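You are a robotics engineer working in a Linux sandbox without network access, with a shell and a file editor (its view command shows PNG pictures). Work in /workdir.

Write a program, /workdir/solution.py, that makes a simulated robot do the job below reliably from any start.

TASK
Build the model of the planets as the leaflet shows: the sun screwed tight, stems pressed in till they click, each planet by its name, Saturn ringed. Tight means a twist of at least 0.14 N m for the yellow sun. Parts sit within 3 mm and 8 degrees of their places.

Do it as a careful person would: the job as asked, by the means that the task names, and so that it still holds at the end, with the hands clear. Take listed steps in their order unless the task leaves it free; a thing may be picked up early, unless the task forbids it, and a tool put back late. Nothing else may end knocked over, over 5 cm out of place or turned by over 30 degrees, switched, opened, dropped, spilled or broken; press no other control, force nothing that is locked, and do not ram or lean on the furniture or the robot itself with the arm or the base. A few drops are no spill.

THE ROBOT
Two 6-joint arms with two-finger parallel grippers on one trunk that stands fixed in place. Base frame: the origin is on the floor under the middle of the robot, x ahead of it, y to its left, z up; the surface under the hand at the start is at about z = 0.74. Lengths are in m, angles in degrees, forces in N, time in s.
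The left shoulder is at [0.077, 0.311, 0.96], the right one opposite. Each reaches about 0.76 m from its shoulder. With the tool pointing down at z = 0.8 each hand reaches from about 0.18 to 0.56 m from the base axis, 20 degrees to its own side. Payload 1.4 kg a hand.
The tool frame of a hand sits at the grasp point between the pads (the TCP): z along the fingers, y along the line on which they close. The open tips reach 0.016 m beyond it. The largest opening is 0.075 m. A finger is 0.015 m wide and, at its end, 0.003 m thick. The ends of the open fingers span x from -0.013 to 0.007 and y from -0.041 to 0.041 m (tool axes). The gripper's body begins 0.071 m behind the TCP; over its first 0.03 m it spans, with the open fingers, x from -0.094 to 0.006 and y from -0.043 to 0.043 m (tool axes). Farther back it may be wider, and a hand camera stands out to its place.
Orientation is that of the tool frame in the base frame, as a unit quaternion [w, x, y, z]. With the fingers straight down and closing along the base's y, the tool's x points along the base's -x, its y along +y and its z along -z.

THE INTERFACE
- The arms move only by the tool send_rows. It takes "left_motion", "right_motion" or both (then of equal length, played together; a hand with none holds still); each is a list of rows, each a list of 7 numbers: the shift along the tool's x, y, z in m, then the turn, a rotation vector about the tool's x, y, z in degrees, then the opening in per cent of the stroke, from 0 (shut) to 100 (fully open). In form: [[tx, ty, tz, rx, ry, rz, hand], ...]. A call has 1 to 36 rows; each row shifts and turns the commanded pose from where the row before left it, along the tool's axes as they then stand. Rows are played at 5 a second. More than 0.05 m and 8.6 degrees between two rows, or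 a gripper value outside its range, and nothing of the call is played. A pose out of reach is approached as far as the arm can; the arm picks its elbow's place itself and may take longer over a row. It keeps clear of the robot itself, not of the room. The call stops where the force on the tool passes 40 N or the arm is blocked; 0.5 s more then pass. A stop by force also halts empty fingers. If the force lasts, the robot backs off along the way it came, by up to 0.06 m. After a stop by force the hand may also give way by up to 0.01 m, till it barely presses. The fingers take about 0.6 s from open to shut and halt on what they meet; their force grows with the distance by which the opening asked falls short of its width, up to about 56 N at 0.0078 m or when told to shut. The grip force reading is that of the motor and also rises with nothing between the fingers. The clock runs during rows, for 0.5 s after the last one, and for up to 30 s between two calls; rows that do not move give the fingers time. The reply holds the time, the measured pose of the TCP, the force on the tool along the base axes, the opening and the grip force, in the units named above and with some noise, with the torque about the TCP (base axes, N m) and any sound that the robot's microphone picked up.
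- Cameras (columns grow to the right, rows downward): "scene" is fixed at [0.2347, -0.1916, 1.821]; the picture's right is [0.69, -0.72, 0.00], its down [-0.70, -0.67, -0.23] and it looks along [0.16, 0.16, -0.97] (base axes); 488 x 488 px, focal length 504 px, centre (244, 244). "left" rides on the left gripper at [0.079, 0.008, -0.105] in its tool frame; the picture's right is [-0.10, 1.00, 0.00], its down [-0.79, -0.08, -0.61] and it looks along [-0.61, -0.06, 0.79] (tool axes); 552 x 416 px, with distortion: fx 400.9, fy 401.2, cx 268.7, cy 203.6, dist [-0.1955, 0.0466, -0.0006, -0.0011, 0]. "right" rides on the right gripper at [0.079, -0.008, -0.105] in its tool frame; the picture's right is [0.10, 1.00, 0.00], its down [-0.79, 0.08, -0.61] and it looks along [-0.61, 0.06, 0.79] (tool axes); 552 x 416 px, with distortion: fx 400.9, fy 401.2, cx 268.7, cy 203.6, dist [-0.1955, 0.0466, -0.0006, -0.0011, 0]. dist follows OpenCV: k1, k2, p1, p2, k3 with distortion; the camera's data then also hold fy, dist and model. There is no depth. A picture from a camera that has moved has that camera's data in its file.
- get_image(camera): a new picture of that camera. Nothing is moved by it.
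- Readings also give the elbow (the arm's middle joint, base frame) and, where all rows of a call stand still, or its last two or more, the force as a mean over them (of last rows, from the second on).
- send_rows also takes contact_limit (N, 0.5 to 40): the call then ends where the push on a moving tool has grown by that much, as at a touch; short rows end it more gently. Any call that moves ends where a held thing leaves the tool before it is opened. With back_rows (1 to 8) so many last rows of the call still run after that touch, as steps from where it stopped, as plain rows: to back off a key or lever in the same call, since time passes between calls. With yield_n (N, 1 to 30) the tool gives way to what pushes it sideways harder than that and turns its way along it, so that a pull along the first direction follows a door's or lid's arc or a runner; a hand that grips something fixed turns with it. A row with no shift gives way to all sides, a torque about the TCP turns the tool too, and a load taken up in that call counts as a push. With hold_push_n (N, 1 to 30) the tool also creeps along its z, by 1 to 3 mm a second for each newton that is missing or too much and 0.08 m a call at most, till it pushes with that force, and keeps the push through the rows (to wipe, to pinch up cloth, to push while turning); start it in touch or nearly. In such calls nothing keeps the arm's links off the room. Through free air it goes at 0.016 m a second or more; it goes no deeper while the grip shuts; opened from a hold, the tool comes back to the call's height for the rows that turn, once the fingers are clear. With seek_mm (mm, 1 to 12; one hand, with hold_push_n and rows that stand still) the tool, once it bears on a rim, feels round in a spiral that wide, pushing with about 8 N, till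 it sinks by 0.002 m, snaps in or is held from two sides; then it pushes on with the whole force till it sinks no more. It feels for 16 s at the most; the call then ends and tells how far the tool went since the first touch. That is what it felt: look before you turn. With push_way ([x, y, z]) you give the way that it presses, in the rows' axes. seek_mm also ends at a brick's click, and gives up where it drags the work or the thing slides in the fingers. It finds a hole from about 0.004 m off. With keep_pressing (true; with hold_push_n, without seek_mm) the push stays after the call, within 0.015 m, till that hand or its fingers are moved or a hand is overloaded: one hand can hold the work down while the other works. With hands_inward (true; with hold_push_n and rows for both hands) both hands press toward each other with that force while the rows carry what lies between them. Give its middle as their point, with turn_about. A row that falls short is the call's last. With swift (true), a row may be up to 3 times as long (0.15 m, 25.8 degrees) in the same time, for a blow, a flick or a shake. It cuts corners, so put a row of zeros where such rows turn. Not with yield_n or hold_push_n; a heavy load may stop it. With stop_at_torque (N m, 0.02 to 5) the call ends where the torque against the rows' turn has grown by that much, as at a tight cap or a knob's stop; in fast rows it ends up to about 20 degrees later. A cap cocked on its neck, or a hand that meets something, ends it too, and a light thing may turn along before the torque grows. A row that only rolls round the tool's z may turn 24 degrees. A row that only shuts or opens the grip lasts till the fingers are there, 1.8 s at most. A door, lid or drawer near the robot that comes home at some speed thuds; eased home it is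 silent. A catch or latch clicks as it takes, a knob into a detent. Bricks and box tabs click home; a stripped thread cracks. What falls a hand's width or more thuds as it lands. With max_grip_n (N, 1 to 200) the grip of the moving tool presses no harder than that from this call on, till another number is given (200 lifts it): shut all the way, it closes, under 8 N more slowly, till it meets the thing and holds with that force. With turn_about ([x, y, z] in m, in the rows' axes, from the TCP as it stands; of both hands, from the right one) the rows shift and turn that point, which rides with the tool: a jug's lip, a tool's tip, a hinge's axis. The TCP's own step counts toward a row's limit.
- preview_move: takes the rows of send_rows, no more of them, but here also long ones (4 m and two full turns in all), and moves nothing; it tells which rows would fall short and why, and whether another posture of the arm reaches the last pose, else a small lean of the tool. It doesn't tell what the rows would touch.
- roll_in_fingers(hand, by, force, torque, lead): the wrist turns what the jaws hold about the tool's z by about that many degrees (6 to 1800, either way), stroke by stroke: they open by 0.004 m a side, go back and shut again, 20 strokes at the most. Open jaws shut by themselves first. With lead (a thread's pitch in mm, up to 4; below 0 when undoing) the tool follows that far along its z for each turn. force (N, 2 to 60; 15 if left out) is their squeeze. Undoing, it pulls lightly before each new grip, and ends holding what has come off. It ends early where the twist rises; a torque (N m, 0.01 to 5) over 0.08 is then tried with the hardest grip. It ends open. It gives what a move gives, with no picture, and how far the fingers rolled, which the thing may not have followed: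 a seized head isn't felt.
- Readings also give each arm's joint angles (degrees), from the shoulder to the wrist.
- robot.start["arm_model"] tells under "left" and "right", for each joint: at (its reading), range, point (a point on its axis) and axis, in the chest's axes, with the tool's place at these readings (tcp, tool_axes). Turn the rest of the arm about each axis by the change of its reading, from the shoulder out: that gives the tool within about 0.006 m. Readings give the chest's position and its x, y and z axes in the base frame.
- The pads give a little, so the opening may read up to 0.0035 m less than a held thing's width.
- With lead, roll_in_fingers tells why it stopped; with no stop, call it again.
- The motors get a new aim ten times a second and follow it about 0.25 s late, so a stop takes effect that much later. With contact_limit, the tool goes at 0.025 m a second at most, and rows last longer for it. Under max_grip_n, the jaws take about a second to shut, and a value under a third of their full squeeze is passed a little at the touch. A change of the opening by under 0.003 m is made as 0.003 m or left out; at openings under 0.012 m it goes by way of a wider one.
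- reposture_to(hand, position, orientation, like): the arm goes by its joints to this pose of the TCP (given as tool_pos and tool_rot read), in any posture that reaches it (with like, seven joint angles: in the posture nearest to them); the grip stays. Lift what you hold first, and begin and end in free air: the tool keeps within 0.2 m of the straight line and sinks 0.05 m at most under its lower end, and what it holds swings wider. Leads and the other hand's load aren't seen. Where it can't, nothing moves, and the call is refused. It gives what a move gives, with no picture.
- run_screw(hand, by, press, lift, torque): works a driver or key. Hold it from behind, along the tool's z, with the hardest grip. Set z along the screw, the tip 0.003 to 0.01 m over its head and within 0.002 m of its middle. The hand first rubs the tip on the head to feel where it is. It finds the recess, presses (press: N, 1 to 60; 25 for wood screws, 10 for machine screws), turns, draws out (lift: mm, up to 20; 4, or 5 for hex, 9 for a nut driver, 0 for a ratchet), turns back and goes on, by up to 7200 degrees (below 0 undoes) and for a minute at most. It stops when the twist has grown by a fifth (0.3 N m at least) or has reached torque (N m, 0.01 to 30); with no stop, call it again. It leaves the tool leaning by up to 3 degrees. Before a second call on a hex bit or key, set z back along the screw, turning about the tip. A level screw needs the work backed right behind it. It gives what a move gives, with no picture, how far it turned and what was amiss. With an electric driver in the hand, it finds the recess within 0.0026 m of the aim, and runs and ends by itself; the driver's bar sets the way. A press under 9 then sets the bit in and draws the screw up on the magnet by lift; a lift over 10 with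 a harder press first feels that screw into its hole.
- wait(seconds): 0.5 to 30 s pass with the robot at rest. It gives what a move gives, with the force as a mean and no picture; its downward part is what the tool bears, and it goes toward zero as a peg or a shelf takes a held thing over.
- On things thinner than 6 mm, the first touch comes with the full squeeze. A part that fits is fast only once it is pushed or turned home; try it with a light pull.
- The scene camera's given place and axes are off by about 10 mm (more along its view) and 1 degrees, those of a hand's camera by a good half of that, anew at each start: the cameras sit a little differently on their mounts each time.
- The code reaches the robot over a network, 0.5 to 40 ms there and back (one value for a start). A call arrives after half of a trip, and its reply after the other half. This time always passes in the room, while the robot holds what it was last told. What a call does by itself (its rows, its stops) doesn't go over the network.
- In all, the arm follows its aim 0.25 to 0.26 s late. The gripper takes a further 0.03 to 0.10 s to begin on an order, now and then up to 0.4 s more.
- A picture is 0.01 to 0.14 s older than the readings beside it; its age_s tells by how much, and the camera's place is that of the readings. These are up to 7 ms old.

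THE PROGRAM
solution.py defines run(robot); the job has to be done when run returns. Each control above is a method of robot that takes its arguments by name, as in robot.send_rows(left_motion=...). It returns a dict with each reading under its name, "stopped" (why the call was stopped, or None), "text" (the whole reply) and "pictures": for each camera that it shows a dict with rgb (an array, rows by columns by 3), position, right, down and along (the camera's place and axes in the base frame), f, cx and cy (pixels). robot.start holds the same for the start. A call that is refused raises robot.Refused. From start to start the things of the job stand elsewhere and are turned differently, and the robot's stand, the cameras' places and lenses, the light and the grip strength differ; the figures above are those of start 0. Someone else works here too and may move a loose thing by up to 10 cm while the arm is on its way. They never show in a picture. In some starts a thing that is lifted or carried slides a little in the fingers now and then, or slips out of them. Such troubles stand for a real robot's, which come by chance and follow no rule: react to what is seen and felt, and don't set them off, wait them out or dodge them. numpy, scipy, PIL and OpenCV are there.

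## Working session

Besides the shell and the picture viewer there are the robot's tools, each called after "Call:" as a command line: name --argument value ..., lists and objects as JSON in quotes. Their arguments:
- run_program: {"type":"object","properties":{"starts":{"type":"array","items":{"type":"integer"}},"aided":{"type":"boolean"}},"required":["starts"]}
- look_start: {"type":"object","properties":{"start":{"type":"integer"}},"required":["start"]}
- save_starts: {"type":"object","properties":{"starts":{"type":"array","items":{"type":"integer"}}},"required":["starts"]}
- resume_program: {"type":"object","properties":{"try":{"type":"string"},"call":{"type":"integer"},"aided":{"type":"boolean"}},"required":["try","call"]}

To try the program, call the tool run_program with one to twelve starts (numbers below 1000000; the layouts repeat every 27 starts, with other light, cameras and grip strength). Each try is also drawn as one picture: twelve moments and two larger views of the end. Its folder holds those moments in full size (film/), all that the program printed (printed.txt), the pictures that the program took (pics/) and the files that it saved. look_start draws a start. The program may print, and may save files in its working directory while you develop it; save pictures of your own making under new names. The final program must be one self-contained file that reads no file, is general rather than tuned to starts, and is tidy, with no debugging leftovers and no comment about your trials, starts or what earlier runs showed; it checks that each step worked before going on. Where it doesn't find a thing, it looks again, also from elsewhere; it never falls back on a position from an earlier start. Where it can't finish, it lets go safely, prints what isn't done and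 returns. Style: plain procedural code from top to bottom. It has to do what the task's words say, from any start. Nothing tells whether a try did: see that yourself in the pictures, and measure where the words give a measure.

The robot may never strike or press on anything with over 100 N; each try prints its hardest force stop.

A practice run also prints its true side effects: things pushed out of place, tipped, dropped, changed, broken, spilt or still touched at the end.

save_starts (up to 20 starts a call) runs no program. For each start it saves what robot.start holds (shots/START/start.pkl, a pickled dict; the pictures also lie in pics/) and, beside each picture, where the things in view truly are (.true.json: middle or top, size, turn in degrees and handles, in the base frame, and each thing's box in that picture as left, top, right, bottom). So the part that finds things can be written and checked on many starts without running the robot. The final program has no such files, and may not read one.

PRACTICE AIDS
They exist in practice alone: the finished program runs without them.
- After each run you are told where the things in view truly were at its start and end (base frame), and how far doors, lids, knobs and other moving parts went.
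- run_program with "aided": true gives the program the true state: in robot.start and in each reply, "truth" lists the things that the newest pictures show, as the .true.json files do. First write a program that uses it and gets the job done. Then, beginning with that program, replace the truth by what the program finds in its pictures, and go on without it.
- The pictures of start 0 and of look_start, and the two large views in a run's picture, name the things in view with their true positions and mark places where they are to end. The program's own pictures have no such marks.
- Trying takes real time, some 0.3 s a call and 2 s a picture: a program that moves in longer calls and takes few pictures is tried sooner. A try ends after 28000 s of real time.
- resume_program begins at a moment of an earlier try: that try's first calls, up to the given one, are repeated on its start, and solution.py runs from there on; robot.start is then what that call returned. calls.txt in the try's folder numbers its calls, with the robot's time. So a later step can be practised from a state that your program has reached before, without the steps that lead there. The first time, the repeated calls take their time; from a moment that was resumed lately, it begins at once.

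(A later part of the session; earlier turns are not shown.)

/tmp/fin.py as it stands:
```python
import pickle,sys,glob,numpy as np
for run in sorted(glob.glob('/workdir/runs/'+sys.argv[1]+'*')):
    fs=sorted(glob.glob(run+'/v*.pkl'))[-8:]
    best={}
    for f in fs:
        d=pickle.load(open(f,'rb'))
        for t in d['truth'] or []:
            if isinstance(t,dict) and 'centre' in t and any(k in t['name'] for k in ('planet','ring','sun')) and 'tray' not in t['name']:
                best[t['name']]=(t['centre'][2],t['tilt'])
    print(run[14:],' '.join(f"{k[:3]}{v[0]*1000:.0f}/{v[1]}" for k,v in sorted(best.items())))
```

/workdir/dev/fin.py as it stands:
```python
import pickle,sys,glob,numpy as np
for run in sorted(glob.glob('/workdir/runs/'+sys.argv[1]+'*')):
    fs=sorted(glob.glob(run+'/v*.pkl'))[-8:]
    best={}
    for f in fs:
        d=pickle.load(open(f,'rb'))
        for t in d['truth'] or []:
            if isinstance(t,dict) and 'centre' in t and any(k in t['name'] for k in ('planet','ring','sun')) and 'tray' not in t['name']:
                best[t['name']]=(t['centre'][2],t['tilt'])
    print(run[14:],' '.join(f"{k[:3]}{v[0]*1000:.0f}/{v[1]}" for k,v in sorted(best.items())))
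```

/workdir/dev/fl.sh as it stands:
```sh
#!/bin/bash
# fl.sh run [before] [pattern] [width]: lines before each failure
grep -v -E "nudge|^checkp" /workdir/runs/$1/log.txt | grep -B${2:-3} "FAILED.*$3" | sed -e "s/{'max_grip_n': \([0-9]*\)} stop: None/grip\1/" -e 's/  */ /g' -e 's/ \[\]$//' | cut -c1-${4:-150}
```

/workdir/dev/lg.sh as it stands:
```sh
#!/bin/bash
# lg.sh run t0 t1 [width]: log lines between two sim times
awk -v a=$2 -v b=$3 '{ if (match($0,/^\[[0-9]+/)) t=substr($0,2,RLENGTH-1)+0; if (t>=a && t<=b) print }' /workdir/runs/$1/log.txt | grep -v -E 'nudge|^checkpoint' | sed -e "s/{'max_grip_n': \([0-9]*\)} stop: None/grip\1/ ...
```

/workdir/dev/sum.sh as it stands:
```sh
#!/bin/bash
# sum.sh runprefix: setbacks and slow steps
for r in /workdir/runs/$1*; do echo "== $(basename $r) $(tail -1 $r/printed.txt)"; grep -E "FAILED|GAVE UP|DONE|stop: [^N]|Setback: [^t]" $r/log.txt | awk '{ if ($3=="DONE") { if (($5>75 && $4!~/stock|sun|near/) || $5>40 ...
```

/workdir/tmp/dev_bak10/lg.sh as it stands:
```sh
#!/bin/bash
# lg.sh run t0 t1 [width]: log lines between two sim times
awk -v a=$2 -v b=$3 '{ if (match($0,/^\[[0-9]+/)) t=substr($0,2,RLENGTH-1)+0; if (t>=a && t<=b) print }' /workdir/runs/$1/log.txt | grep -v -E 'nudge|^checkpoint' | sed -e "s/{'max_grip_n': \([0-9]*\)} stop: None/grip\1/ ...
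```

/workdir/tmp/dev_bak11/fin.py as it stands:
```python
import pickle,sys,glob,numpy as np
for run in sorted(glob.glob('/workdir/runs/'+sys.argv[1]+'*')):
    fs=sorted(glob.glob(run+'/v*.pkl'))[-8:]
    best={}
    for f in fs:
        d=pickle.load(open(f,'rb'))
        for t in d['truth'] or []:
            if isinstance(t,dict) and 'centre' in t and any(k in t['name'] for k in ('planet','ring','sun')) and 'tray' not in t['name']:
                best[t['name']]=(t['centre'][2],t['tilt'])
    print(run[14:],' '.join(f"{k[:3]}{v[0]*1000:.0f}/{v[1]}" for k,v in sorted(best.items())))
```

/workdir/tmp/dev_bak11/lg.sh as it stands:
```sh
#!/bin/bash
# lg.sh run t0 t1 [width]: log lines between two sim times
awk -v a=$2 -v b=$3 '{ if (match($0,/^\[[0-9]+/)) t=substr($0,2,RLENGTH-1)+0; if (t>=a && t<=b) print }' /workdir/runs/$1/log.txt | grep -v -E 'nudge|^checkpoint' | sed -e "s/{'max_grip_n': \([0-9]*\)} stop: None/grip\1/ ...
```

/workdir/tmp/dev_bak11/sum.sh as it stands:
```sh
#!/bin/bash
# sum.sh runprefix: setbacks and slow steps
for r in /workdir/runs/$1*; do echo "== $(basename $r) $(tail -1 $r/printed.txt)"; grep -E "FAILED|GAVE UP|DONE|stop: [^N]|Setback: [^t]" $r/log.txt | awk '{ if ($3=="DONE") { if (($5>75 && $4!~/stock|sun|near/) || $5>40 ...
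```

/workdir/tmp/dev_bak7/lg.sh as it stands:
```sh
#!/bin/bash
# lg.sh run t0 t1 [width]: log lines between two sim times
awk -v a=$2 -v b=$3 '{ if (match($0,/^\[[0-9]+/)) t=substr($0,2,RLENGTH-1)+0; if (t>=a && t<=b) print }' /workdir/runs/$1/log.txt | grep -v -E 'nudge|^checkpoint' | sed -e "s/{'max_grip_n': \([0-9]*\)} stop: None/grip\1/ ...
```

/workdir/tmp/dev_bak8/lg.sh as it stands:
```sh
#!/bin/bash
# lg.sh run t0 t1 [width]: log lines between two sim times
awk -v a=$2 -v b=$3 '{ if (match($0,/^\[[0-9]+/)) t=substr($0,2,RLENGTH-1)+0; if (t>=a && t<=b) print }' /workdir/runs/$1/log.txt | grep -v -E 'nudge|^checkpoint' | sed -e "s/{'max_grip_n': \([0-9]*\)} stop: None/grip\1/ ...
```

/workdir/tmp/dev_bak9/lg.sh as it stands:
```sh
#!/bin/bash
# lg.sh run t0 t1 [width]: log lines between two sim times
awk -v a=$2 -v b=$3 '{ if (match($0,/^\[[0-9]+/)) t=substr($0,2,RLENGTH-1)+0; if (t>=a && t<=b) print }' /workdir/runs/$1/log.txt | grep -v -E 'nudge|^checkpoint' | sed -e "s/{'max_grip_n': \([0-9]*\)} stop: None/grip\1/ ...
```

```bash
cd /workdir; python3 dev/fin.py 060; dev/sum.sh 060; for r in runs/060*; do grep -E "max_grip_n': 20\}" $r/log.txt | grep -v "gap 0.05" | sed -e "s/{'max_grip_n': \([0-9]*\)} stop: None/grip\1/" -e 's/  */ /g' -e "s|^|${r##runs/} |"| cut -c1-140; done; dev/fl.sh 060_start275 5
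```

```text
060_start275 bei838/0 blu803/0 cre833/0 gre800/0 ora812/0 pla770/0 pla838/0 pur835/0 red831/0 tea806/0
060_start278 bei838/0 blu803/0 cre833/0 gre800/0 ora812/0 pla770/0 pla838/0 pur835/0 red831/0 tea806/0
060_start280 bei838/0 blu803/0 cre833/0 gre800/0 ora812/0 pla770/0 pla838/0 pur835/0 red831/0 tea806/0
060_start282 bei838/0 blu803/0 cre833/0 gre800/0 ora812/0 pla770/0 pla838/0 pur835/0 red831/0 tea806/0
060_start284 bei838/0 blu803/0 cre833/0 gre800/0 ora812/0 pla770/0 pla838/0 pur835/0 red831/0 tea806/0
060_start286 bei838/0 blu803/0 cre833/0 gre800/0 ora812/0 pla770/0 pla838/0 pur835/0 red831/0 tea806/0
== 060_start275 The model is built.
[1032 c749] l {'max_grip_n': 20} stop: stopped in row 1 (left hand): the held thing left the tool; the commanded pose is now the measured one F [-0.7,
[1033 c750] FAILED the short part was missed take<take<lay_out<take_lying<stand_up
[1225 set_stem_Uranus 242
[1658 set_planet_Jupiter 76
== 060_start278 The model is built.
[1229 set_stem_Uranus 205
[1607 set_planet_Neptune 236
== 060_start280 The model is built.
[1265 set_stem_Uranus 134
[1538 set_planet_Neptune 136
== 060_start282 The model is built.
[1219 set_stem_Uranus 106
== 060_start284 The model is built.
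[985 set_stem_Earth 76
[1208 set_stem_Uranus 165
[1528 set_planet_Mercury 87
== 060_start286 The model is built.
[739 screw_sun 403
[1275 set_stem_Uranus 166
060_start275 [1032 c749] l {'max_grip_n': 20} stop: stopped in row 1 (left hand): the held thing left the tool; the commanded pose is now th
060_start275 [1094 c786] l grip20 F [-1.3, -0.4, 0.6] gap 0.0108 tool [419.4 349.6 768.1] tilt0.1 cmd-read [-0.4 2.1 -1.3] []
060_start278 [1073 c792] l grip20 F [-1.1, 0.9, 1.2] gap 0.011 tool [382.5 253.1 758.4] tilt9.9 cmd-read [-2.1 0.3 -2.2] []
060_start284 [1094 c798] l grip20 F [0.0, 0.8, 2.1] gap 0.0049 tool [425.9 373.4 757.2] tilt0.1 cmd-read [-2.9 -3.3 -2.3] []
060_start286 [1155 c805] l grip20 F [-0.1, 0.6, 0.4] gap 0.0112 tool [421.4 374.3 763.3] tilt0.0 cmd-read [-1.9 -2.3 -1.1] []
[1026 c741] travel l [420.6 349.1 817.3] head3 tilt0 room40
[1026 c742] v166 short/loose ok q0.56 s1.00 at[408.6 349.2 752.5] d[-0. 0.8 -1.2] lean90.6 intool[14.3 -2.6 65.1]
[1027 c744] v167 short/loose ok q0.46 s1.00 at[408.1 348.4 753.7] d[ 0.5 -0.8 -1.3] lean90.6 intool[11.7 -0.4 33.6]
[1031 c748] l grip200 F [0.5, 0.3, 0.1] gap 0.0174 tool [420.5 348.8 769.6] tilt-0.0 cmd-read [2.8 1.9 3.8]
[1032 c749] l {'max_grip_n': 20} stop: stopped in row 1 (left hand): the held thing left the tool; the commanded pose is now the measured one F [-0.7,
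[1033 c750] FAILED the short part was missed take<take<lay_out<take_lying<stand_up
```

```bash
cd /workdir; dev/lg.sh 060_start278 1371 1610 200 | grep -E "travel|push|sunk|gauge|IN |TOOK|SEAT" | sed -e 's/  */ /g' -e 's/ T \[.*//' | cut -c1-150
```

```text
[1376 c1048] travel r [ 555.4 -181.2 811.2] head24 tilt35 room75
[1385 c1058] TOOK Neptune right tilt35 room71
[1390 c1061] travel r [392.2 -30.2 925. ] head39 tilt0 room6
[1394 c1064] travel r [512.7 67.7 884.1] head39 tilt35 room36
[1420 c1083] push4/0 off [-0.6 0.6 -0.6] lean0.2 F [-11.1, -7.7, 2.9]
[1423 c1084] push5/1 off [-0.6 0.6 -0.5] lean0.2 F [2.3, 2.7, 5.8]
[1427 c1085] push5/1.8 off [-0.8 0.7 -0.8] lean0.4 F [-0.3, -0.3, 6.5]
[1427 c1086] sunk? False [ 0.5 -0.1 -0.8] est [521.1 70.9 842. ] true ('purple planet', [0.53, 0.077, 0.843], 1)
[1427 c1086] gauge [ 0.5 -0.1 -0.8] felt [-0.3 -0.2 0.3] False
[1496 c1137] push4/0 off [-0.6 0.3 -0.1] lean0.4 F [-2.9, -1.7, 2.4]
[1500 c1138] push5/1.2 off [-0.9 0. -0.5] lean0.2 F [-2.7, -1.5, 3.8]
[1503 c1139] push5/2.1 off [-0.4 -0.8 -0.4] lean0.2 F [-2.7, -2.4, 4.8]
[1509 c1140] push5/3 off [-1.3 -1.1 -0.6] lean0.2 F [-2.7, -1.4, 4.6]
[1509 c1141] sunk? False [-0.8 -2.1 -0.5] est [521. 70.4 842.1] true ('purple planet', [0.53, 0.076, 0.843], 2)
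[1509 c1141] gauge [-0.8 -2.1 -0.5] felt [-0.3 -0.2 0.3] False
[1548 c1169] push4/0 off [ 0.9 0.3 -0.4] lean0.5 F [-1.1, -1.5, 4.1]
[1552 c1170] push5/1.2 off [ 1.3 -0.3 -1.3] lean0.3 F [-9.3, -7.2, 4.0]
[1555 c1171] push5/2.1 off [ 1.1 -0.1 -1.3] lean0.3 F [-6.5, -6.9, 4.4]
[1560 c1172] push5/3 off [ 2.4 0.8 -0.6] lean0.5 F [1.7, 1.9, 4.4]
[1560 c1173] sunk? False [ 2. 0.8 -0.3] est [522.2 74.3 842.3] true ('purple planet', [0.532, 0.079, 0.843], 2)
[1560 c1173] gauge [ 2. 0.8 -0.3] felt [-0.1 -0.1 0.1] False
[1594 c1196] push4/0 off [-3.2 -2.2 -7.4] lean0.8 F [-0.4, 0.1, 1.6]
[1594 c1197] sunk? True [-2.8 -2.5 -7.3] est [518.4 69.2 835.1] true ('purple planet', [0.527, 0.075, 0.836], 2)
[1594 c1197] IN Neptune 201
[1599 c1198] push8/0 off [-3.3 -2.2 -9.6] lean0.7 F [2.6, 2.1, 8.3]
[1604 c1200] SEAT Neptune [-1.7 -2. -6.2] ('purple planet', [0.527, 0.075, 0.836], 1)
```

```bash
cd /workdir; dev/lg.sh 060_start280 1402 1540 200 | grep -E "travel|push|sunk|gauge|IN |TOOK|SEAT" | sed -e 's/  */ /g' -e 's/ T \[.*//' | cut -c1-150; cat dev/pk.py; python3 dev/pk.py 059 060 | tail -30
```

```text
[1407 c1079] travel r [557.4 -74.5 811. ] head65 tilt35 room50
[1418 c1092] TOOK Neptune right tilt35 room54
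[1423 c1095] travel r [331.9 26. 925. ] head73 tilt0 room6
[1426 c1097] travel r [425. 176.3 883.2] head73 tilt35 room18
[1450 c1115] push4/0 off [ 2.6 -1. -0.6] lean0.1 F [2.7, 3.4, 4.8]
[1454 c1116] push5/1 off [ 2.8 -1.5 -0.7] lean0.3 F [4.3, 5.9, 6.0]
[1458 c1117] push5/1.8 off [ 1.3 -0.6 -1.1] lean0.2 F [-1.1, -1.2, 4.3]
[1458 c1118] sunk? False [ 1.3 -0.5 -0.8] est [427.3 187.1 843.3] true ('purple planet', [0.44, 0.182, 0.843], 2)
[1458 c1118] gauge [ 1.3 -0.5 -0.8] felt [-0.1 -0.4 0.3] False
[1496 c1146] push4/0 off [-1. 1.7 0.9] lean0.6 F [-2.1, -3.7, 3.8]
[1500 c1147] push5/1 off [-0. 1.6 1.1] lean0.1 F [5.0, 4.7, 5.9]
[1504 c1148] push5/1.8 off [0.4 1.3 0.7] lean0.3 F [2.1, 3.3, 6.3]
[1504 c1149] sunk? False [1.4 1.4 2.1] est [429.3 188.7 843.6] true ('purple planet', [0.44, 0.184, 0.843], 2)
[1504 c1149] gauge [1.4 1.4 2.1] felt [ 1. 3.1 -2.3] True
[1525 c1160] push4/0 off [-2.3 -5.5 -3.8] lean0.9 F [1.6, 1.6, 0.7]
[1526 c1161] push4/0 off [-1.6 -5.6 -7. ] lean0.5 F [5.7, 6.3, 3.2]
[1526 c1162] sunk? True [-0. -3. -9.4] est [427.7 182.5 836.7] true ('purple planet', [0.438, 0.178, 0.836], 3)
[1526 c1162] IN Neptune 100
[1530 c1163] push8/0 off [-1.6 -6.8 -9. ] lean0.4 F [2.1, 3.2, 8.3]
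[1536 c1165] SEAT Neptune [ 0.5 -1.9 -8.4] ('purple planet', [0.438, 0.179, 0.836], 2)
# pk.py: at which sway pokes went in / slid off
import re,glob,numpy as np,collections,sys
vec=lambda s: np.array([float(x) for x in s.split()])
C=collections.defaultdict(collections.Counter)
for run in sorted(glob.glob('/workdir/runs/0[4-9]*')):
    if int(run[14:17])<int(sys.argv[1]) or '057_start226' in run or '052_start175' in run: continue
    try: L=open(run+'/log.txt').read().splitlines()
    except: continue
    sw=0
    for l in L:
        m=re.search(r'travel . .*head(-?\d+) tilt(-?\d+)',l)
        if m: tilt=int(m[2])
        m=re.search(r'TOOK (\w+)',l)
        if m: kind=m[1]; sw=0
        if 'nudge' in l: sw=0
        m=re.search(r'push5/([\d.]+) ',l)
        if m: sw=max(sw,float(m[1]))
        m=re.search(r'sunk\? (\w+) \[(.*?)\]',l)
        if m:
            k='rack' if tilt>48 else kind if kind in('sun','long','short') else 'small' if kind in ('Mercury','Mars','Venus','Earth') else 'big'
            C[k][(sw,'in' if m[1]=='True' else 'slid' if np.hypot(*vec(m[2])[:2])>7 else 'miss')]+=1
for k in C: print(k,sorted(C[k].items()))
sun [((0, 'in'), 9), ((1.0, 'in'), 3)]
long [((0, 'in'), 41), ((1.0, 'in'), 6), ((1.8, 'in'), 1), ((1.8, 'miss'), 7), ((1.8, 'slid'), 1)]
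short [((0, 'in'), 43), ((1.0, 'in'), 5), ((1.8, 'miss'), 8)]
rack [((0, 'in'), 5), ((1.0, 'in'), 5), ((1.8, 'in'), 2), ((1.8, 'miss'), 1)]
small [((0, 'in'), 44), ((1.0, 'in'), 3), ((1.2, 'in'), 1), ((1.8, 'miss'), 3)]
big [((0, 'in'), 39), ((1.0, 'in'), 8), ((1.8, 'in'), 1), ((1.8, 'miss'), 7), ((3.0, 'miss'), 2)]
```

```bash
cd /workdir/dev; cat m2_board.py
```

```text
# ------------------------------------------------------------------- pictures

def look(hand):
    """A new picture with its lens, and the camera's and the tool's true poses."""
    picture = S.robot.get_image(camera=hand)['pictures'][hand]
    rgb = cv2.GaussianBlur(picture['rgb'].astype(np.float32), (0, 0), 0.6)
    view = SimpleNamespace(
        hand=hand, rgb=rgb, root=np.sqrt(rgb + 10), read=reading(hand), gap=gap_now(hand),
        focal=np.array([picture['f'], picture.get('fy', picture['f'])]),
        centre=np.array([picture['cx'], picture['cy']]) - 0.5,
        dist=np.array(picture.get('dist', np.zeros(5)), float),
        tints=cv2.blur(np.log((rgb[..., ::2] + 10) / (rgb[..., 1:2] + 10)), (3, 3)),
        bright=rgb @ np.float32([0.3, 0.5, 0.2]),
        blue=(rgb[..., 2] - rgb[..., 0]) / (rgb[..., 2] + rgb[..., 0] + 20))
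    across, down = cv2.Sobel(view.root, -1, 1, 0) / 8, cv2.Sobel(view.root, -1, 0, 1) / 8
    view.grain = cv2.GaussianBlur(np.dstack([(across * across).sum(2), (across * down).sum(2),
                                             (down * down).sum(2)]), (0, 0), 1.3)
    return aim(view)


def aim(view):
    view.tool = true_pose(view.hand, view.read)
    view.camera = view.tool @ camera_mount(view.hand, S.errors[view.hand])
    return view


def project(view, points, camera=None):
    local = place(inverse(view.camera if camera is None else camera), points)
    x, y = np.moveaxis(np.clip(local[..., :2] / np.maximum(local[..., 2:], 1e-4), -3, 3), -1, 0)
    k1, k2, p1, p2, k3 = view.dist
    r2 = x * x + y * y
    gain = 1 + r2 * (k1 + r2 * (k2 + r2 * k3))
    return np.stack([x * gain + 2 * p1 * x * y + p2 * (r2 + 2 * x * x),
                     y * gain + 2 * p2 * x * y + p1 * (r2 + 2 * y * y)], -1) * view.focal + view.centre


def rays_of(view, pixels):
    """The directions in which these pixels look."""
    flat = cv2.undistortPoints(((pixels - view.centre) / view.focal)[:, None], np.eye(3), view.dist)[:, 0]
    return np.c_[flat, np.ones(len(flat))] @ view.camera[:3, :3].T


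def tinted(view, tint):
    """Where the picture has this tint."""
    return norm((view.tints - np.float32(S.cast[view.hand] + tint[:2])) / np.float32(tint[2:])) < 1


def learn_cast(hand, views):
    """The table's tint in this hand's camera: the commonest of the warm ones."""
    tints = np.vstack([view.tints[::4, ::4].reshape(-1, 2) for view in views])
    cast = np.median(tints[tints[:, 0] - tints[:, 1] > 0.2], 0)
    S.cast[hand] = np.median(tints[norm(tints - cast) < 0.1], 0)


def in_picture(view, pixels, border=4):
    return np.all((pixels > border) & (pixels < np.array(view.bright.shape[::-1]) - 1 - border), -1)


def sample(image, pixels):
    grid = np.float32(pixels).reshape(-1, 2)
    count = len(grid)
    grid = np.pad(grid, ((0, 256 - count % 256), (0, 0))).reshape(-1, 256, 2)
    values = cv2.remap(image, grid, None, cv2.INTER_LINEAR, borderMode=cv2.BORDER_REPLICATE)
    return values.reshape((-1,) + image.shape[2:])[:count].reshape(pixels.shape[:-1] + image.shape[2:])


def viewpoint(target, heading, tilt, distance):
    """The tool pose from which the camera sees `target` this far away, just off the fingertips."""
    ahead = LENS + distance * unit(np.array([-0.5, 0, 0.866]))
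    return tool_pose(np.asarray(target), heading, tilt, ahead)


def outline_pixels(view, points, tangents):
    """Pixels of an anticlockwise outline, with its outward normals in the picture."""
    pixels = project(view, points)
    along = unit(project(view, points + 1e-4 * tangents) - pixels)
    return pixels, np.stack([-along[..., 1], along[..., 0]], -1)


def profiles(image, pixels, normals, reach):
    """The image along each normal, in half pixels, averaged over three lines."""
    offsets = np.arange(-reach - 5, reach + 5.1, 0.5)
    lines = pixels[:, None] + normals[:, None] * offsets[:, None]
    sideways = (normals[:, ::-1] * [1, -1])[:, None]
    return sum(sample(image, lines + k * sideways) for k in (-1, 0, 1)) / 3, offsets


def crossing(view, pixels, normals):
    """From -1 to 1: how clearly an edge crosses each normal squarely."""
    xx, xy, yy = np.moveaxis(sample(view.grain, pixels), -1, 0)
    x, y = np.moveaxis(normals, -1, 0)
    return (2 * (xx * x * x + 2 * xy * x * y + yy * y * y) - xx - yy) / (xx + yy + 0.012)


def best_peaks(response, allowed, offsets, reach, least):
    """Offset of the best peak on each profile, and whether there is one."""
    before, after = np.roll(response, 1, 1), np.roll(response, -1, 1)
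    peak = allowed & (response >= before) & (response > after) & (response > least)
    peak &= np.abs(offsets) <= reach
    worth = peak * np.sqrt(np.abs(response)) * np.exp(-0.5 * (offsets / reach) ** 2)
    at = np.arange(len(response)), worth.argmax(1)
    bend = np.minimum(before[at] + after[at] - 2 * response[at], -1e-6)
    return offsets[at[1]] + 0.25 * np.clip((before[at] - after[at]) / bend, -2, 2), peak[at]


def fit_outline(view, outline, detect, spread, reaches, blur=0.0):
    """Draw a model's outline onto the edges in the picture. Returns the model's
    unknowns, their covariance and, for each outline point, whether it lies on an edge."""
    x = np.zeros(len(spread))
    for reach in reaches:
        pixels, normals = outline_pixels(view, *outline(x))
        offsets, found = detect(x, pixels, normals, reach)
        found &= in_picture(view, pixels)
        edges = pixels + normals * offsets[:, None]

        def misses(x):
            return ((project(view, outline(x)[0]) - edges) * normals).sum(1)[found] / (0.7 + 0.7 * blur)
        x, miss, covariance = solve(misses, x, spread, reach / 3.5, 2)
    agrees = found.copy()
    agrees[found] = np.abs(miss) < 1.3
    return x, covariance, agrees


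def match_patterns(view, camera, images, patterns, middle, reach, yaws, cell):
    """Score, place and yaw of the best match of these flat patterns within `reach` of `middle`."""
    size, margin = len(patterns[0]), round(reach / cell)
    steps = (np.arange(size + 2 * margin) - size // 2 - margin) * cell
    x, y = np.meshgrid(steps, steps)
    pixels = project(view, middle + np.stack([x, y, 0 * x], -1), camera)
    maps = [sample(np.float32(image), pixels) * in_picture(view, pixels, 0) for image in images]
    matches = []
    for yaw in yaws:
        turn = cv2.getRotationMatrix2D((size // 2, size // 2), -float(yaw), 1)
        scores = sum(cv2.matchTemplate(image, cv2.warpAffine(pattern, turn, (size, size)), cv2.TM_CCORR)
                     for image, pattern in zip(maps, patterns))
        _, score, _, at = cv2.minMaxLoc(scores)
        matches.append((score, *(middle[:2] + (np.array(at) - margin) * cell), yaw))
    return max(matches)


# ------------------------------------------------------------------ the board

ORBIT, RIM, FAR_EDGE, NEAR_EDGE = range(4)


def hole_of(name):
    return np.r_[HOLES[name], 0.0]


def spot_of(kind):
    """Where in the board's frame the middle of this ball, or of the ring, is to be put."""
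    if kind == 'sun':
        return POST + SUN_LOOSE * UP
    if kind == 'ring':
        return spot_of('Saturn') + 0.002 * UP
    return hole_of(kind) + (STEM_BODY['long' if kind in ROWS['long'] else 'short'] + BALLS[kind][1]) * UP


def board_lines(eye):
    """Points, tangents and kinds of the board's orbits, free rims and edges."""
    parts = []
    for name in HOLES:
        radius = norm(hole_of(name) - POST)
        y = np.linspace(-0.063, 0.063, 36)
        y = y[(np.abs(y - 0.0255) > 0.006) & (y > -0.053) & (np.abs(y - hole_of(name)[1]) > 0.008)]
        angles = np.degrees(np.arcsin(y / radius))
        parts.append((POST + radius * level(angles), level(angles + 90), ORBIT))
        if name + ' stem' not in S.placed:
            angles = np.arange(15, 360, 30)
            parts.append((hole_of(name) + HOLE_RIM * level(angles), level(angles + 90), RIM))
    for side in range(4):
        out, along = level(90 * side), level(90 * side + 90)
        distance, half = BOARD_HALF[side % 2], BOARD_HALF[1 - side % 2]
        steps = np.arange(0.008 - half, half - 0.004, 0.008)[:, None]
        parts.append((distance * out + steps * along, along + 0 * steps,
                      NEAR_EDGE if eye @ out > distance else FAR_EDGE))
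    return (np.vstack([part[0] for part in parts]), np.vstack([part[1] for part in parts]),
            np.concatenate([np.full(len(part[0]), part[2]) for part in parts]))


def track_board(view, guess, spread, reaches=(8, 6, 4, 3, 2)):
    """The board's pose as this view shows it, from a near guess; None if it doesn't fit."""
    points, tangents, kinds = board_lines(place(inverse(guess), view.camera[:3, 3]))
    kind = kinds[:, None]

    def moved(x):
        return shifted(turned(guess, x[:3], view.tool[:3, 3]), x[3:])

    def outline(x):
        frame = moved(x)
        return place(frame, points), tangents @ frame[:3, :3].T

    def detect(x, pixels, normals, reach):
        bright, offsets = profiles(view.bright, pixels, normals, reach)
        blue = profiles(view.blue, pixels, normals, reach)[0]
        slope = ndimage.gaussian_filter1d(bright, 1.6, axis=1, order=1)
        ridge = -4 * ndimage.gaussian_filter1d(bright, 2.0, axis=1, order=2)
        inner, outer = np.roll(blue, 8, 1), np.roll(blue, -8, 1)
        allowed = np.select(
            [kind == ORBIT, kind == RIM, kind == FAR_EDGE],
            [(inner > 0.12) & (outer > 0.12), (outer > 0.12) & (np.roll(blue, 3, 1) < 0),
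             (inner > 0.12) & (outer < -0.06)], (inner > 0.12) & (np.roll(blue, -3, 1) > 0.12))
        response = np.select([kind == ORBIT, kind == FAR_EDGE], [ridge, slope], -slope)
        return best_peaks(response, allowed, offsets, reach, 1.2)

    x, _, agrees = fit_outline(view, outline, detect, spread, reaches)
    pixels, normals = outline_pixels(view, *outline(x))
    open_blue = np.minimum(*[sample(view.blue, pixels + k * normals) for k in (-4, 4)]) > 0.12
    orbits = (kinds == ORBIT) & open_blue & in_picture(view, pixels)
    enough = orbits.sum() >= (25 if reaches[0] > 8 else 12) and agrees[kinds != ORBIT].sum() >= 15
    return moved(x) if enough and agrees[orbits].mean() >= 0.75 else None


def board_pattern(cell):
    """The board from above: where it is blue, and where it is printed on."""
    steps = np.arange(-round(0.2 / cell), round(0.2 / cell) + 1) * cell
    x, y = np.meshgrid(steps, steps)
    out = np.maximum(np.abs(x) - BOARD_HALF[0], np.abs(y) - BOARD_HALF[1])
    ink = np.zeros(x.shape)
    for hx, hy in HOLES.values():
        orbit = np.abs(np.hypot(x - POST[0], y) - np.hypot(hx - POST[0], hy)) < cell / 2
        label = (np.abs(x - hx) < 0.019) & (np.abs(y - hy + 0.02) < 0.004)
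        ink = np.max([ink, 0.5 * orbit * (x > POST[0]), 0.7 * label,
                      np.hypot(x - hx, y - hy) < HOLE_RIM], 0)
    ink = ndimage.gaussian_filter(ink, 0.002 / cell) - ndimage.gaussian_filter(ink, 0.009 / cell)
    return np.float32(np.where(out < 0, 1, -1.0 * (out < 0.02))), np.float32(ink * (out < 0))


def match_board(view, camera, middle, reach, yaws, cell):
    """The flat pose near `middle` at which the board's pattern best matches the picture."""
    cover = cv2.morphologyEx(np.uint8(view.blue > 0.12), cv2.MORPH_CLOSE, np.ones((13, 13))) > 0
    red = view.rgb[..., 0]
    ink = np.clip((red - cv2.medianBlur(np.uint8(red), 21)) / 60, 0, 1) * cover
    images = 1.0 * cover - (view.blue < -0.1) * ~cover, 25 * cv2.blur(ink, (3, 3))
    return match_patterns(view, camera, images, board_pattern(cell), np.r_[middle[:2], BOARD_TOP],
                          reach, yaws, cell)[1:]


def search_board(view, calibrated=True):
    """The board's pose, wherever it lies in this view; None if it isn't seen."""
    spread = np.repeat([0.01, 0.005] if calibrated else [0.05, 0.02], 3)
    leans = [0 * UP] + list(np.outer([0.012 if calibrated else 0.06], level(np.arange(0, 360, 60))).reshape(-1, 3))
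    eye, ray = view.camera[:3, 3], view.camera[:3, 2]
    middle = eye + ray * min((BOARD_TOP - eye[2]) / min(ray[2], -0.1), 0.35)
    for lean in leans:
        camera = turned(view.camera, lean, view.tool[:3, 3])
        x, y, yaw = match_board(view, camera, middle, 0.24, np.arange(0, 360, 4), 0.004)
        for flip in (0, 180):
            near = match_board(view, camera, np.array([x, y]), 0.04, yaw + flip + np.arange(-6, 6.1, 1.5), 0.002)
            board = track_board(view, view.camera @ inverse(camera) @ flat_pose(*near), spread,
                                (12, 10, 8, 6, 4, 3, 2))
            if board is not None:
                return board
    return None


def flattened(board):
    return flat_pose(*board[:2, 3], bearing(board[:3, 0]))


def pin(part, spot):
    """Note that this part stands on the board at this spot of the board's frame."""
    part.state, part.spot, part.seen_from = 'placed', spot, S.board_seen_from
    part.frame, part.doubt = axis_pose(place(S.board, spot), UP), spread_of(0.004, 0.0005)
    return part


def set_board(board, camera):
    """Note the board's pose as this camera saw it, and with it that of all that is built on it."""
    S.board, S.board_seen_from = board, camera
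    for part in S.parts:
        if part.state == 'placed':
            pin(part, part.spot)


def see_board(view):
    """Bring the board's pose up to date from this view; False if it doesn't show it."""
    spread = np.array([0.006, 0.006, 0.01, 0.003, 0.003, 0.002])
    board = track_board(view, flattened(S.board), spread)
    if board is None:
        yaws = bearing(S.board[:3, 0]) + np.arange(-3, 3.1, 1.5)
        near = match_board(view, view.camera, S.board[:3, 3], 0.024, yaws, 0.002)
        board = track_board(view, flat_pose(*near), spread)
    if board is None:
        board = search_board(view)
    if board is not None:
        set_board(board, view.camera)
    return board is not None


def views_of(hand, target, shots):
    """Views of a place from those headings, tilts and distances that are in reach."""
    lowest = max([0.865] + [part.frame[2, 3] + part.shape.top + 0.04 for part in S.parts if part.state != 'held'])
    lowest += 0.06 * (S.held[hand] is not None)
    for roll, tilt, distance in shots:
        heading = radial(hand, target) + roll
        for closer, steeper in product(np.arange(0, 0.2, 0.02), (0, 10, 20, 28)):
            tool = viewpoint(target - closer * level(heading - roll), heading, tilt - steeper, distance)
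            tool = shifted(tool, max(lowest - tool[2, 3], 0) * UP)
            if (reachable(hand, tool, 4) and not stretch(hand, read_pose(hand, tool))
                    and place(tool, [0.089, 0, -0.119])[0] > 0.17):
                travel(hand, tool, min(tool[2, 3], max(lowest, TRAVEL_HEIGHT)))
                yield look(hand)
                break


def find_board(hand):
    """Look over the board again, from farther off and from several places if need be."""
    here = S.board[:3, 3]
    for target in [here] + [here + 0.12 * level(angle) for angle in (0, 90, 270, 180)]:
        for view in views_of(hand, target, [(0, 0, 0.3), (40, 5, 0.32)]):
            if see_board(view):
                return view
    raise Failed('the board was not found')


# ---------------------------------------------------------------- calibration

def fingertip(view, side):
    return np.array([0.005, side * (view.gap / 2 + 0.0012), 0.016])


def fingertip_pixels(views):
    """Where the open fingertips are in the picture, from those views that have bare wood behind them."""
    tips = []
    for side in (-1, 1):
        tip, root = project(views[0], place(views[0].tool, fingertip(views[0], side) - [[0, 0, 0], [0, 0, 0.01]]))
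        down = unit(root - tip)
        across = np.array([down[1], -down[0]])
        u, v = np.meshgrid(np.arange(-50, 50, 0.25), np.arange(-50, 60, 0.25))
        pixels = tip + u[..., None] * across + v[..., None] * down
        best = sorted(views, key=lambda view: sample(np.uint8(tinted(view, TINTS['wood'])), pixels).sum())[-3:]
        patch = np.uint8(np.median([sample(view.rgb[..., 0], pixels) for view in best], 0))
        dark = patch < cv2.threshold(patch, 0, 1, cv2.THRESH_OTSU)[0]
        labels = ndimage.label(ndimage.binary_opening(dark, np.ones((9, 9))))[0]
        finger = labels == np.bincount(labels[-1], minlength=2)[1:].argmax() + 1
        top = finger.any(1).argmax()
        if not 0 < top < 400 or not 16 < finger[top + 16].sum() < 70:
            raise Failed('the fingertips were not seen')
        tips.append(tip + u[0, finger[top + 16]].mean() * across + v[top, 0] * down)
    return np.array(tips)


def fit_errors():
    """The arms' errors and the board's places that best explain all sightings of it."""
    count = len(ERROR_SPREAD)
    guesses = {epoch: flattened(view.camera @ seen) for view, seen, epoch in S.sightings}

    def board_at(x, epoch):
        offset = x[2 * count + 3 * list(guesses).index(epoch):][:3]
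        return guesses[epoch] @ pose(rot(offset[2] * UP), np.r_[offset[:2], 0])

    def misses(x):
        errors = dict(zip(HANDS, x[:2 * count].reshape(2, count)))
        result = []
        for view, seen, epoch in S.sightings:
            camera = true_pose(view.hand, view.read, errors[view.hand]) @ camera_mount(view.hand, errors[view.hand])
            miss = inverse(camera) @ board_at(x, epoch) @ inverse(seen)
            result += [rotvec(miss) / 0.003, (place(miss, 0.16 * UP) - 0.16 * UP) / 0.0008]
        for hand, (view, pixels) in S.fingertips.items():
            tips = np.array([fingertip(view, side) for side in (-1, 1)])
            result.append((project(view, tips, camera_mount(hand, errors[hand])) - pixels).ravel() / 0.5)
        return np.concatenate(result)

    spread = np.r_[ERROR_SPREAD, ERROR_SPREAD, np.full(3 * len(guesses), 0.2)]
    x = np.r_[S.errors['left'], S.errors['right'], np.zeros(3 * len(guesses))]
    x = solve(misses, x, spread, steps=1)[0]
    x = solve(misses, x, spread, 3, 2)[0]
    S.errors = dict(zip(HANDS, x[:2 * count].reshape(2, count)))
    for view in S.views:
        aim(view)
    set_board(board_at(x, S.sightings[-1][2]), S.sightings[-1][0].camera.copy())


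def sight_board(view):
    """Add this view of the board to the calibration, if it shows the board."""
    S.views.append(view)
    known = sum(old.hand == view.hand for old, _, _ in S.sightings)
    board = None
    if known:
        board = track_board(view, S.board, np.repeat([0.02, 0.008], 3), (12, 10, 8, 6, 4, 3, 2))
    if board is None:
        board = search_board(view, known > 3)
    if board is None:
        return False
    if known and (norm((board - S.board)[:2, 3]) > 0.02 or norm(rotvec(inverse(board) @ S.board)) > 0.08):
        S.epoch += 1
    S.sightings.append((view, inverse(view.camera) @ board, S.epoch))
    if known < 4:
        fit_errors()
    return True


def calibrate(hand):
    """Find the board with this hand's camera and learn the arm's errors from views of it."""
    places = [S.board[:3, 3]] + [np.array([x, y, BOARD_TOP]) for x in (0.46, 0.32) for y in (0.0, 0.16, -0.16)]
    if not any(sight_board(view) for target in places
               for view in views_of(hand, target, [(0, 0, 0.33), (30 * SIDE[hand], 5, 0.3)])):
        raise Failed('the board was not found')
    S.epoch += 1
    shots = [(-45, 20, 0.3), (-90, 0, 0.26), (-40, -8, 0.24), (0, 28, 0.27),
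             (40, 15, 0.32), (85, 0, 0.25), (20, 0, 0.23)]
    for attempt in range(3):
        for view in views_of(hand, S.board[:3, 3] - 0.04 * attempt * level(0), shots):
            sight_board(view)
        if sum(view.hand == hand for view, _, _ in S.sightings) > 5:
            fit_errors()
            return learn_cast(hand, [view for view in S.views if view.hand == hand])
    raise Failed(f'the {hand} hand could not be calibrated')
```

```bash
cd /workdir/dev; cat m4_table.py
```

```text
# ------------------------------------------------------------------ the table

CELL = 0.002
GRID = np.stack(np.meshgrid(np.arange(0.1, 0.8, CELL), np.arange(-0.66, 0.7, CELL), 0, indexing='ij'), -1)[:, :, 0]
SLAB_FRONT, SLAB_TOP, CLUTTER_TOP = 0.17, 0.855, 0.79
LEANS = 0.3 * level(np.arange(0, 360, 45))


def cells_of(points):
    index = np.round((points[..., :2] - GRID[0, 0, :2]) / CELL).astype(int)
    return tuple(np.moveaxis(np.clip(index, 0, np.array(GRID.shape[:2]) - 1), -1, 0))


def disc(radius):
    size = 2 * round(radius / CELL) + 1
    return cv2.getStructuringElement(cv2.MORPH_ELLIPSE, (size, size))


def beyond(frame, half, points=GRID):
    """How far these points lie outside a flat rectangle."""
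    return (np.abs(place(inverse(frame), points)[..., :2]) - half).max(-1)


def chart(view):
    """Enter in the table's map where this view shows bare wood, where a tray or the board, and where anything."""
    wood = tinted(view, TINTS['wood'])
    flat = wood | tinted(view, TINTS['tray']) | (view.blue > 0.2) & (view.rgb[..., 1] < 0.75 * view.rgb[..., 2])
    for known, image, height in ((S.bare, wood, TABLE), (S.low, flat, TRAY_RIM), (S.seen, 1, TABLE)):
        points = GRID + height * UP
        near = norm(points - view.camera[:3, 3]) < 0.5
        pixels = project(view, points[near])
        known[near] |= in_picture(view, pixels) & (sample(np.uint8(image) * unhidden(view, 1.0, S.parts), pixels) > 0)


def floor_at(points):
    """The height on which a part would rest at these places."""
    height = np.where(cv2.blur(np.float32(S.bare), (35, 35))[cells_of(points)] > 0.4, TABLE, TRAY_FLOOR)
    if S.tray is not None:
        out = beyond(S.tray, TRAY_HALF, points)
        on_cross = norm(place(inverse(S.tray), points)[..., :2] - RING_SEAT) < 0.025
        height = np.select([on_cross, out < 0, out < 0.03], [CROSS_TOP, TRAY_FLOOR, TABLE], height)
    return np.where(beyond(S.board, BOARD_HALF, points) < 0, BOARD_TOP, height)


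def ground():
    """The heights of the table and of what stands on it, but for the board and the parts."""
    S.bare |= beyond(flattened(S.board), BOARD_HALF) < 0.01
    for part in S.parts:
        if part.state == 'loose' and floor_at(middle_of(part)) == TABLE:
            spots = np.zeros(S.bare.shape, np.uint8)
            spots[cells_of(place(part.frame, part.shape.skin))] = 1
            S.bare |= cv2.dilate(spots, disc(0.012)) > 0
    behind_fingers = ~S.seen & (cv2.morphologyEx(np.uint8(S.bare), cv2.MORPH_CLOSE, disc(0.02)) > 0)
    covered = cv2.morphologyEx(np.uint8(~S.bare & ~behind_fingers), cv2.MORPH_OPEN, disc(0.006))
    heights = np.float32(np.where(covered, TRAY_RIM, TABLE))
    heights[cv2.erode(covered, disc(0.01)) > 0] = TRAY_FLOOR
    heights[cv2.morphologyEx(np.uint8(~S.low & ~S.bare), cv2.MORPH_OPEN, disc(0.04)) > 0] = CLUTTER_TOP
    if S.tray is not None:
        out, (x, y, _) = beyond(S.tray, TRAY_HALF), np.moveaxis(place(inverse(S.tray), GRID), -1, 0)
        heights[out < 0.015] = TABLE
        heights[out < 0] = TRAY_RIM
        heights[out < -0.005] = TRAY_FLOOR
        for row in RACKS.values():
            heights[(np.abs(y - row) < 0.01) & (x > RACK_HOLES[0] - 0.014) & (x < RACK_HOLES[-1] + 0.014)] = RACK_TOP
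        seat = next((place(inverse(S.tray), middle_of(part)) for part in S.parts
                     if part.kind == 'ring' and floor_at(middle_of(part)) == CROSS_TOP), RING_SEAT)
        cross = np.sort(np.abs([x - seat[0], y - seat[1]]), 0)
        heights[(cross[0] < 0.006) & (cross[1] < 0.036)] = CROSS_TOP
    heights[GRID[..., 0] < SLAB_FRONT] = SLAB_TOP
    return heights


def relief(without=()):
    """The heights of everything that stands on the table, but for these parts."""
    heights = ground()
    heights[beyond(flattened(S.board), BOARD_HALF) < 0] = BOARD_TOP
    for part in S.parts:
        if part.state != 'held' and not any(part is other for other in without):
            points = place(part.frame, part.shape.skin)
            np.maximum.at(heights, cells_of(points), points[:, 2])
    return heights


def rack_hole(kind, index):
    return axis_pose(place(S.tray, [RACK_HOLES[index], RACKS[kind], 0]), UP)


def rack_seats():
    return [rack_hole(kind, index)[:3, 3] for kind in RACKS if S.tray is not None for index in range(len(RACK_HOLES))]


def tray_pattern(cell):
    """The tray of the stems from above: grey, but for the ring and the sun, with wood round it."""
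    steps = np.arange(-round(0.18 / cell), round(0.18 / cell) + 1) * cell
    points = np.stack(np.meshgrid(steps, steps), -1)
    out = (np.abs(points) - TRAY_HALF).max(-1)
    pattern = np.where(out < 0, 1, -1.0 * (out < 0.014))
    pattern[np.minimum(norm(points - RING_SEAT), norm(points - SUN_SEAT)) < 0.029] = -1
    return np.float32(pattern),


def match_tray(view, middle, reach, yaws, cell):
    image = (1.0 * tinted(view, TINTS['tray']) - tinted(view, TINTS['wood'])) * unhidden(view)
    return match_patterns(view, view.camera, [image], tray_pattern(cell), np.r_[middle[:2], TRAY_FLOOR],
                          reach, yaws, cell)


def still_needed(kind):
    """How many parts of this kind are neither built in nor known."""
    return (4 if kind in STEM_BODY else 1) - sum(part.kind == kind for part in S.parts)


def seated_part(views, kind, seat, shift, leans):
    """The part that these views show on this seat, with one of these leans, and how well they show it."""
    options = []
    for lean in leans:
        frame, turn = axis_pose(seat, unit(UP + lean)), 0.01 + norm(lean) / 3
        parts = [new_part(kind, frame, turn, (shift, shift, 0.0015), 'racked') for _ in views]
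        worths = [track(view, part) * part.quality * part.in_sight for view, part in zip(views, parts)]
        options.append((parts[np.argmax(worths)], sum(worths) * (max(worths) > 0.5)))
    return max(options, key=lambda option: option[1])


def read_rack(views, kind, shift):
    """Note the stems that the views show in this kind's rack. Returns the places of its holes, as far as seen."""
    places = {}
    for index in range(len(RACK_HOLES)):
        seat = rack_hole(kind, index)
        holes = [new_part('rack hole', seat, 0.01, (shift, shift, 0.0015)) for _ in views]
        holes = [hole for view, hole in zip(views, holes) if hole_is_empty(view, hole)]
        stem, worth = seated_part(views, kind, seat[:3, 3], shift, [0 * UP])
        if not holes and not worth:
            stem, worth = seated_part(views, kind, seat[:3, 3], 0.002, LEANS)
            worth *= worth > 1
        if worth > len(holes) and still_needed(kind) > 0:
            S.parts.append(stem)
            places[index] = stem.frame[:3, 3]
        elif holes:
            places[index] = holes[0].frame[:3, 3]
    return places


def hole_is_empty(view, hole):
    """Whether the view shows this hole of a rack as a round dark spot, whose pose it then has."""
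    points = hole.frame[:3, 3] + 0.001 * np.moveaxis(np.mgrid[-8:9, -8:9, :1], 0, -1)[:, :, 0]
    patch = cv2.blur(sample(view.bright, project(view, points)), (5, 5))
    dark = changed(hole, frame=axis_pose(points.reshape(-1, 3)[patch.argmin()], UP))
    if patch.min() > 0.6 * np.median(patch) or not track(view, dark) or dark.quality < 0.8:
        return False
    vars(hole).update(vars(dark))
    return True


def shift_tray(shift):
    """Note that the tray of the stems has moved, with all that stands in it."""
    for part in S.parts:
        if part.state == 'racked' or part.kind in ('sun', 'ring') and beyond(S.tray, TRAY_HALF, middle_of(part)) < 0:
            part.frame = shifted(part.frame, shift)
    S.tray = shifted(S.tray, shift)


def see_racks(view, hole):
    """Bring the places of this hole and of its tray up to date from the dark spots of all empty holes;
    False if none of them is seen."""
    here = hole.frame[:3, 3]
    seats = np.array(rack_seats())
    nearest = seats[norm(seats - here).argmin()]
    seats = seats - nearest
    dark = view.bright < 0.8 * cv2.morphologyEx(view.bright, cv2.MORPH_CLOSE, np.ones((1, 31)))
    _, _, boxes, spots = cv2.connectedComponentsWithStats(np.uint8(dark))
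    distances = norm(here + seats - view.camera[:3, 3])
    widths = 0.007 * view.focal[0] / distances
    ends = project(view, here + seats)[:, None] + widths[:, None, None] * np.array([[-0.3, 0], [0.3, 0]])
    shown = [sample(unhidden(view, distance + 0.01, S.parts), pair) for distance, pair in zip(distances, ends)]
    clear = (in_picture(view, ends, 8) * shown).all(1)
    alike = clear[:, None] & (np.abs(np.log(boxes[:, 2] / widths[:, None])) < 0.4) & (boxes[:, 3] < 1.3 * boxes[:, 2])
    root = np.linalg.cholesky(doubts_about(view, hole)[0][3:, 3:] + 0.0007 ** 2 * np.eye(3))

    def moved(x):
        return project(view, here + root @ x[3:] + seats @ rot(0.02 * x[:3]).T)

    def fit_from(pairs):
        x = np.zeros(6)
        for reach in (14, 7, 3, 2):
            x, _, covariance = solve(lambda x: (moved(x)[pairs[:, 0]] - spots[pairs[:, 1]]).ravel() / 0.6,
                                     x, np.ones(6), reach)
            pairs = np.argwhere(alike & (norm(moved(x)[:, None] - spots) < reach))
        return len(pairs) - x @ x / 12, x, covariance

    firsts = np.argwhere(alike & (norm(moved(np.zeros(6))[:, None] - spots) < 40))
    worth, x, covariance = max(map(fit_from, firsts[:, None]), key=lambda fit: fit[0], default=(0, None, None))
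    if worth < 0.5:
        return False
    hole.frame, hole.seen_from = shifted(hole.frame, root @ x[3:]), view.camera
    hole.doubt[3:, 3:] = root @ covariance[3:, 3:] @ root.T
    shift_tray((hole.frame[:3, 3] - nearest) * [1, 1, 0])
    return True


def survey_views(hand, places):
    """Views of these places on the table through the open fingers, as far as they are in reach."""
    S.opening[hand] = STROKE
    for x, y, roll in places:
        target = np.array([x, y, TRAY_FLOOR])
        yield from views_of(hand, target, [(roll, 0 if x < 0.55 else 10, 0.29)])


def find_tray(views):
    """Find the tray of the stems, where it was or in these views, and look at it closely for
    the stems in its racks. Returns the close views."""
    matches = [match_tray(view, np.array([0.5, 0.3]), 0.24, np.arange(0, 360, 6), 0.006) for view in views]
    guesses = [flat_pose(x, y, yaw + flip) for _, x, y, yaw in sorted(matches, reverse=True)[:2] for flip in (0, 180)]
    for guess in [S.tray] * (S.tray is not None) + guesses:
        close = list(survey_views('left', [(*place(guess, [-0.05, 0, 0])[:2], roll) for roll in (-35, 0, 35)]))
        yaws = bearing(guess[:3, 0]) + np.arange(-8, 8.1)
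        _, x, y, yaw = max(match_tray(view, guess[:3, 3], 0.04, yaws, 0.002) for view in close or views)
        S.tray = flat_pose(x, y, yaw, RACK_TOP)
        places = read_rack(close, 'long', 0.004)
        if len(places) > 2:
            found = np.array(list(places.values()))
            yaw = bearing(found[-1] - found[0])
            seats = np.array([[RACK_HOLES[index], RACKS['long'], 0] for index in places])
            S.tray = flat_pose(*(found - seats @ rot(np.radians(yaw) * UP).T).mean(0)[:2], yaw, RACK_TOP)
            read_rack(close, 'short', 0.002)
            return close
        S.parts = [part for part in S.parts if part.state != 'racked']
    S.tray = None
    if any(still_needed(kind) for kind in ROWS):
        raise Failed('the tray of the stems was not found')
    return []


def survey(hand):
    """Views of this hand's half of the table."""
    places = [(0.28, 0.1), (0.28, 0.27), (0.3, 0.44), (0.45, 0.46), (0.45, 0.31), (0.44, 0.15),
              (0.58, 0.14), (0.6, 0.29), (0.58, 0.44)]
    return survey_views(hand, [(x, SIDE[hand] * y, 0) for x, y in places])


def adopt(views, kind):
    """Add to the known parts the loose one of this kind that these views show best."""
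    part = max(filter(None, (loose_part(view, kind) for view in views)), key=lambda part: part.quality, default=None)
    if part is not None:
        part.doubt = part.doubt + spread_of(0, 0.002)
        S.parts.append(part)
    return part


def forget(part):
    S.parts = [other for other in S.parts if other is not part]
    S.last_seen[part.kind] = middle_of(part)


def vacant(seat):
    return all(part.state == 'held' or norm((middle_of(part) - seat)[:2]) > 0.015 for part in S.parts)


def find_seated(hand, kind, near):
    """A part of this kind that has dropped onto a seat near this place, or None."""
    if kind in STEM_BODY:
        seats = rack_seats() + [place(S.board, hole_of(name)) for name in HOLES]
        seats, leans = filter(vacant, seats), [0 * UP, *LEANS]
    else:
        seats, leans = [place(S.board, spot_of(kind))], [0 * UP]
    for seat in seats:
        if norm((seat - near)[:2]) < 0.03:
            views = list(survey_views(hand, [(*seat[:2], roll) for roll in (-35, 0, 35)]))
            part, worth = seated_part(views, kind, seat + 0.002 * UP, 0.002, leans)
            if worth > 1:
                return part
    return None


def search(kind):
    """Look for a part round the place where it was, or where its like are, then all over the table."""
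    like = [middle_of(part) for part in S.parts if (part.kind in HOLES) == (kind in HOLES) and part.state != 'placed']
    near = S.last_seen.get(kind, np.mean(like or [S.board[:3, 3]], 0))
    hands = sorted(HANDS, key=lambda hand: norm((near - shoulder(hand))[:2]))
    use(hands[0])
    part = find_seated(hands[0], kind, near)
    if part is not None:
        S.parts.append(part)
        return part
    around = [(*near[:2], roll) for roll in (0, 40, -40)]
    around += [(*(near + 0.11 * level(angle))[:2], 0) for angle in (180, 90, 0, 270)]
    for hand, views in ((hands[0], survey_views(hands[0], around)), (hands[0], survey(hands[0])),
                        (hands[1], survey(hands[1]))):
        use(hand)
        for view in views:
            part = adopt([view], kind)
            chart(view)
            if part is not None:
                return part
    raise Failed(f'the {kind} part was not found')
```

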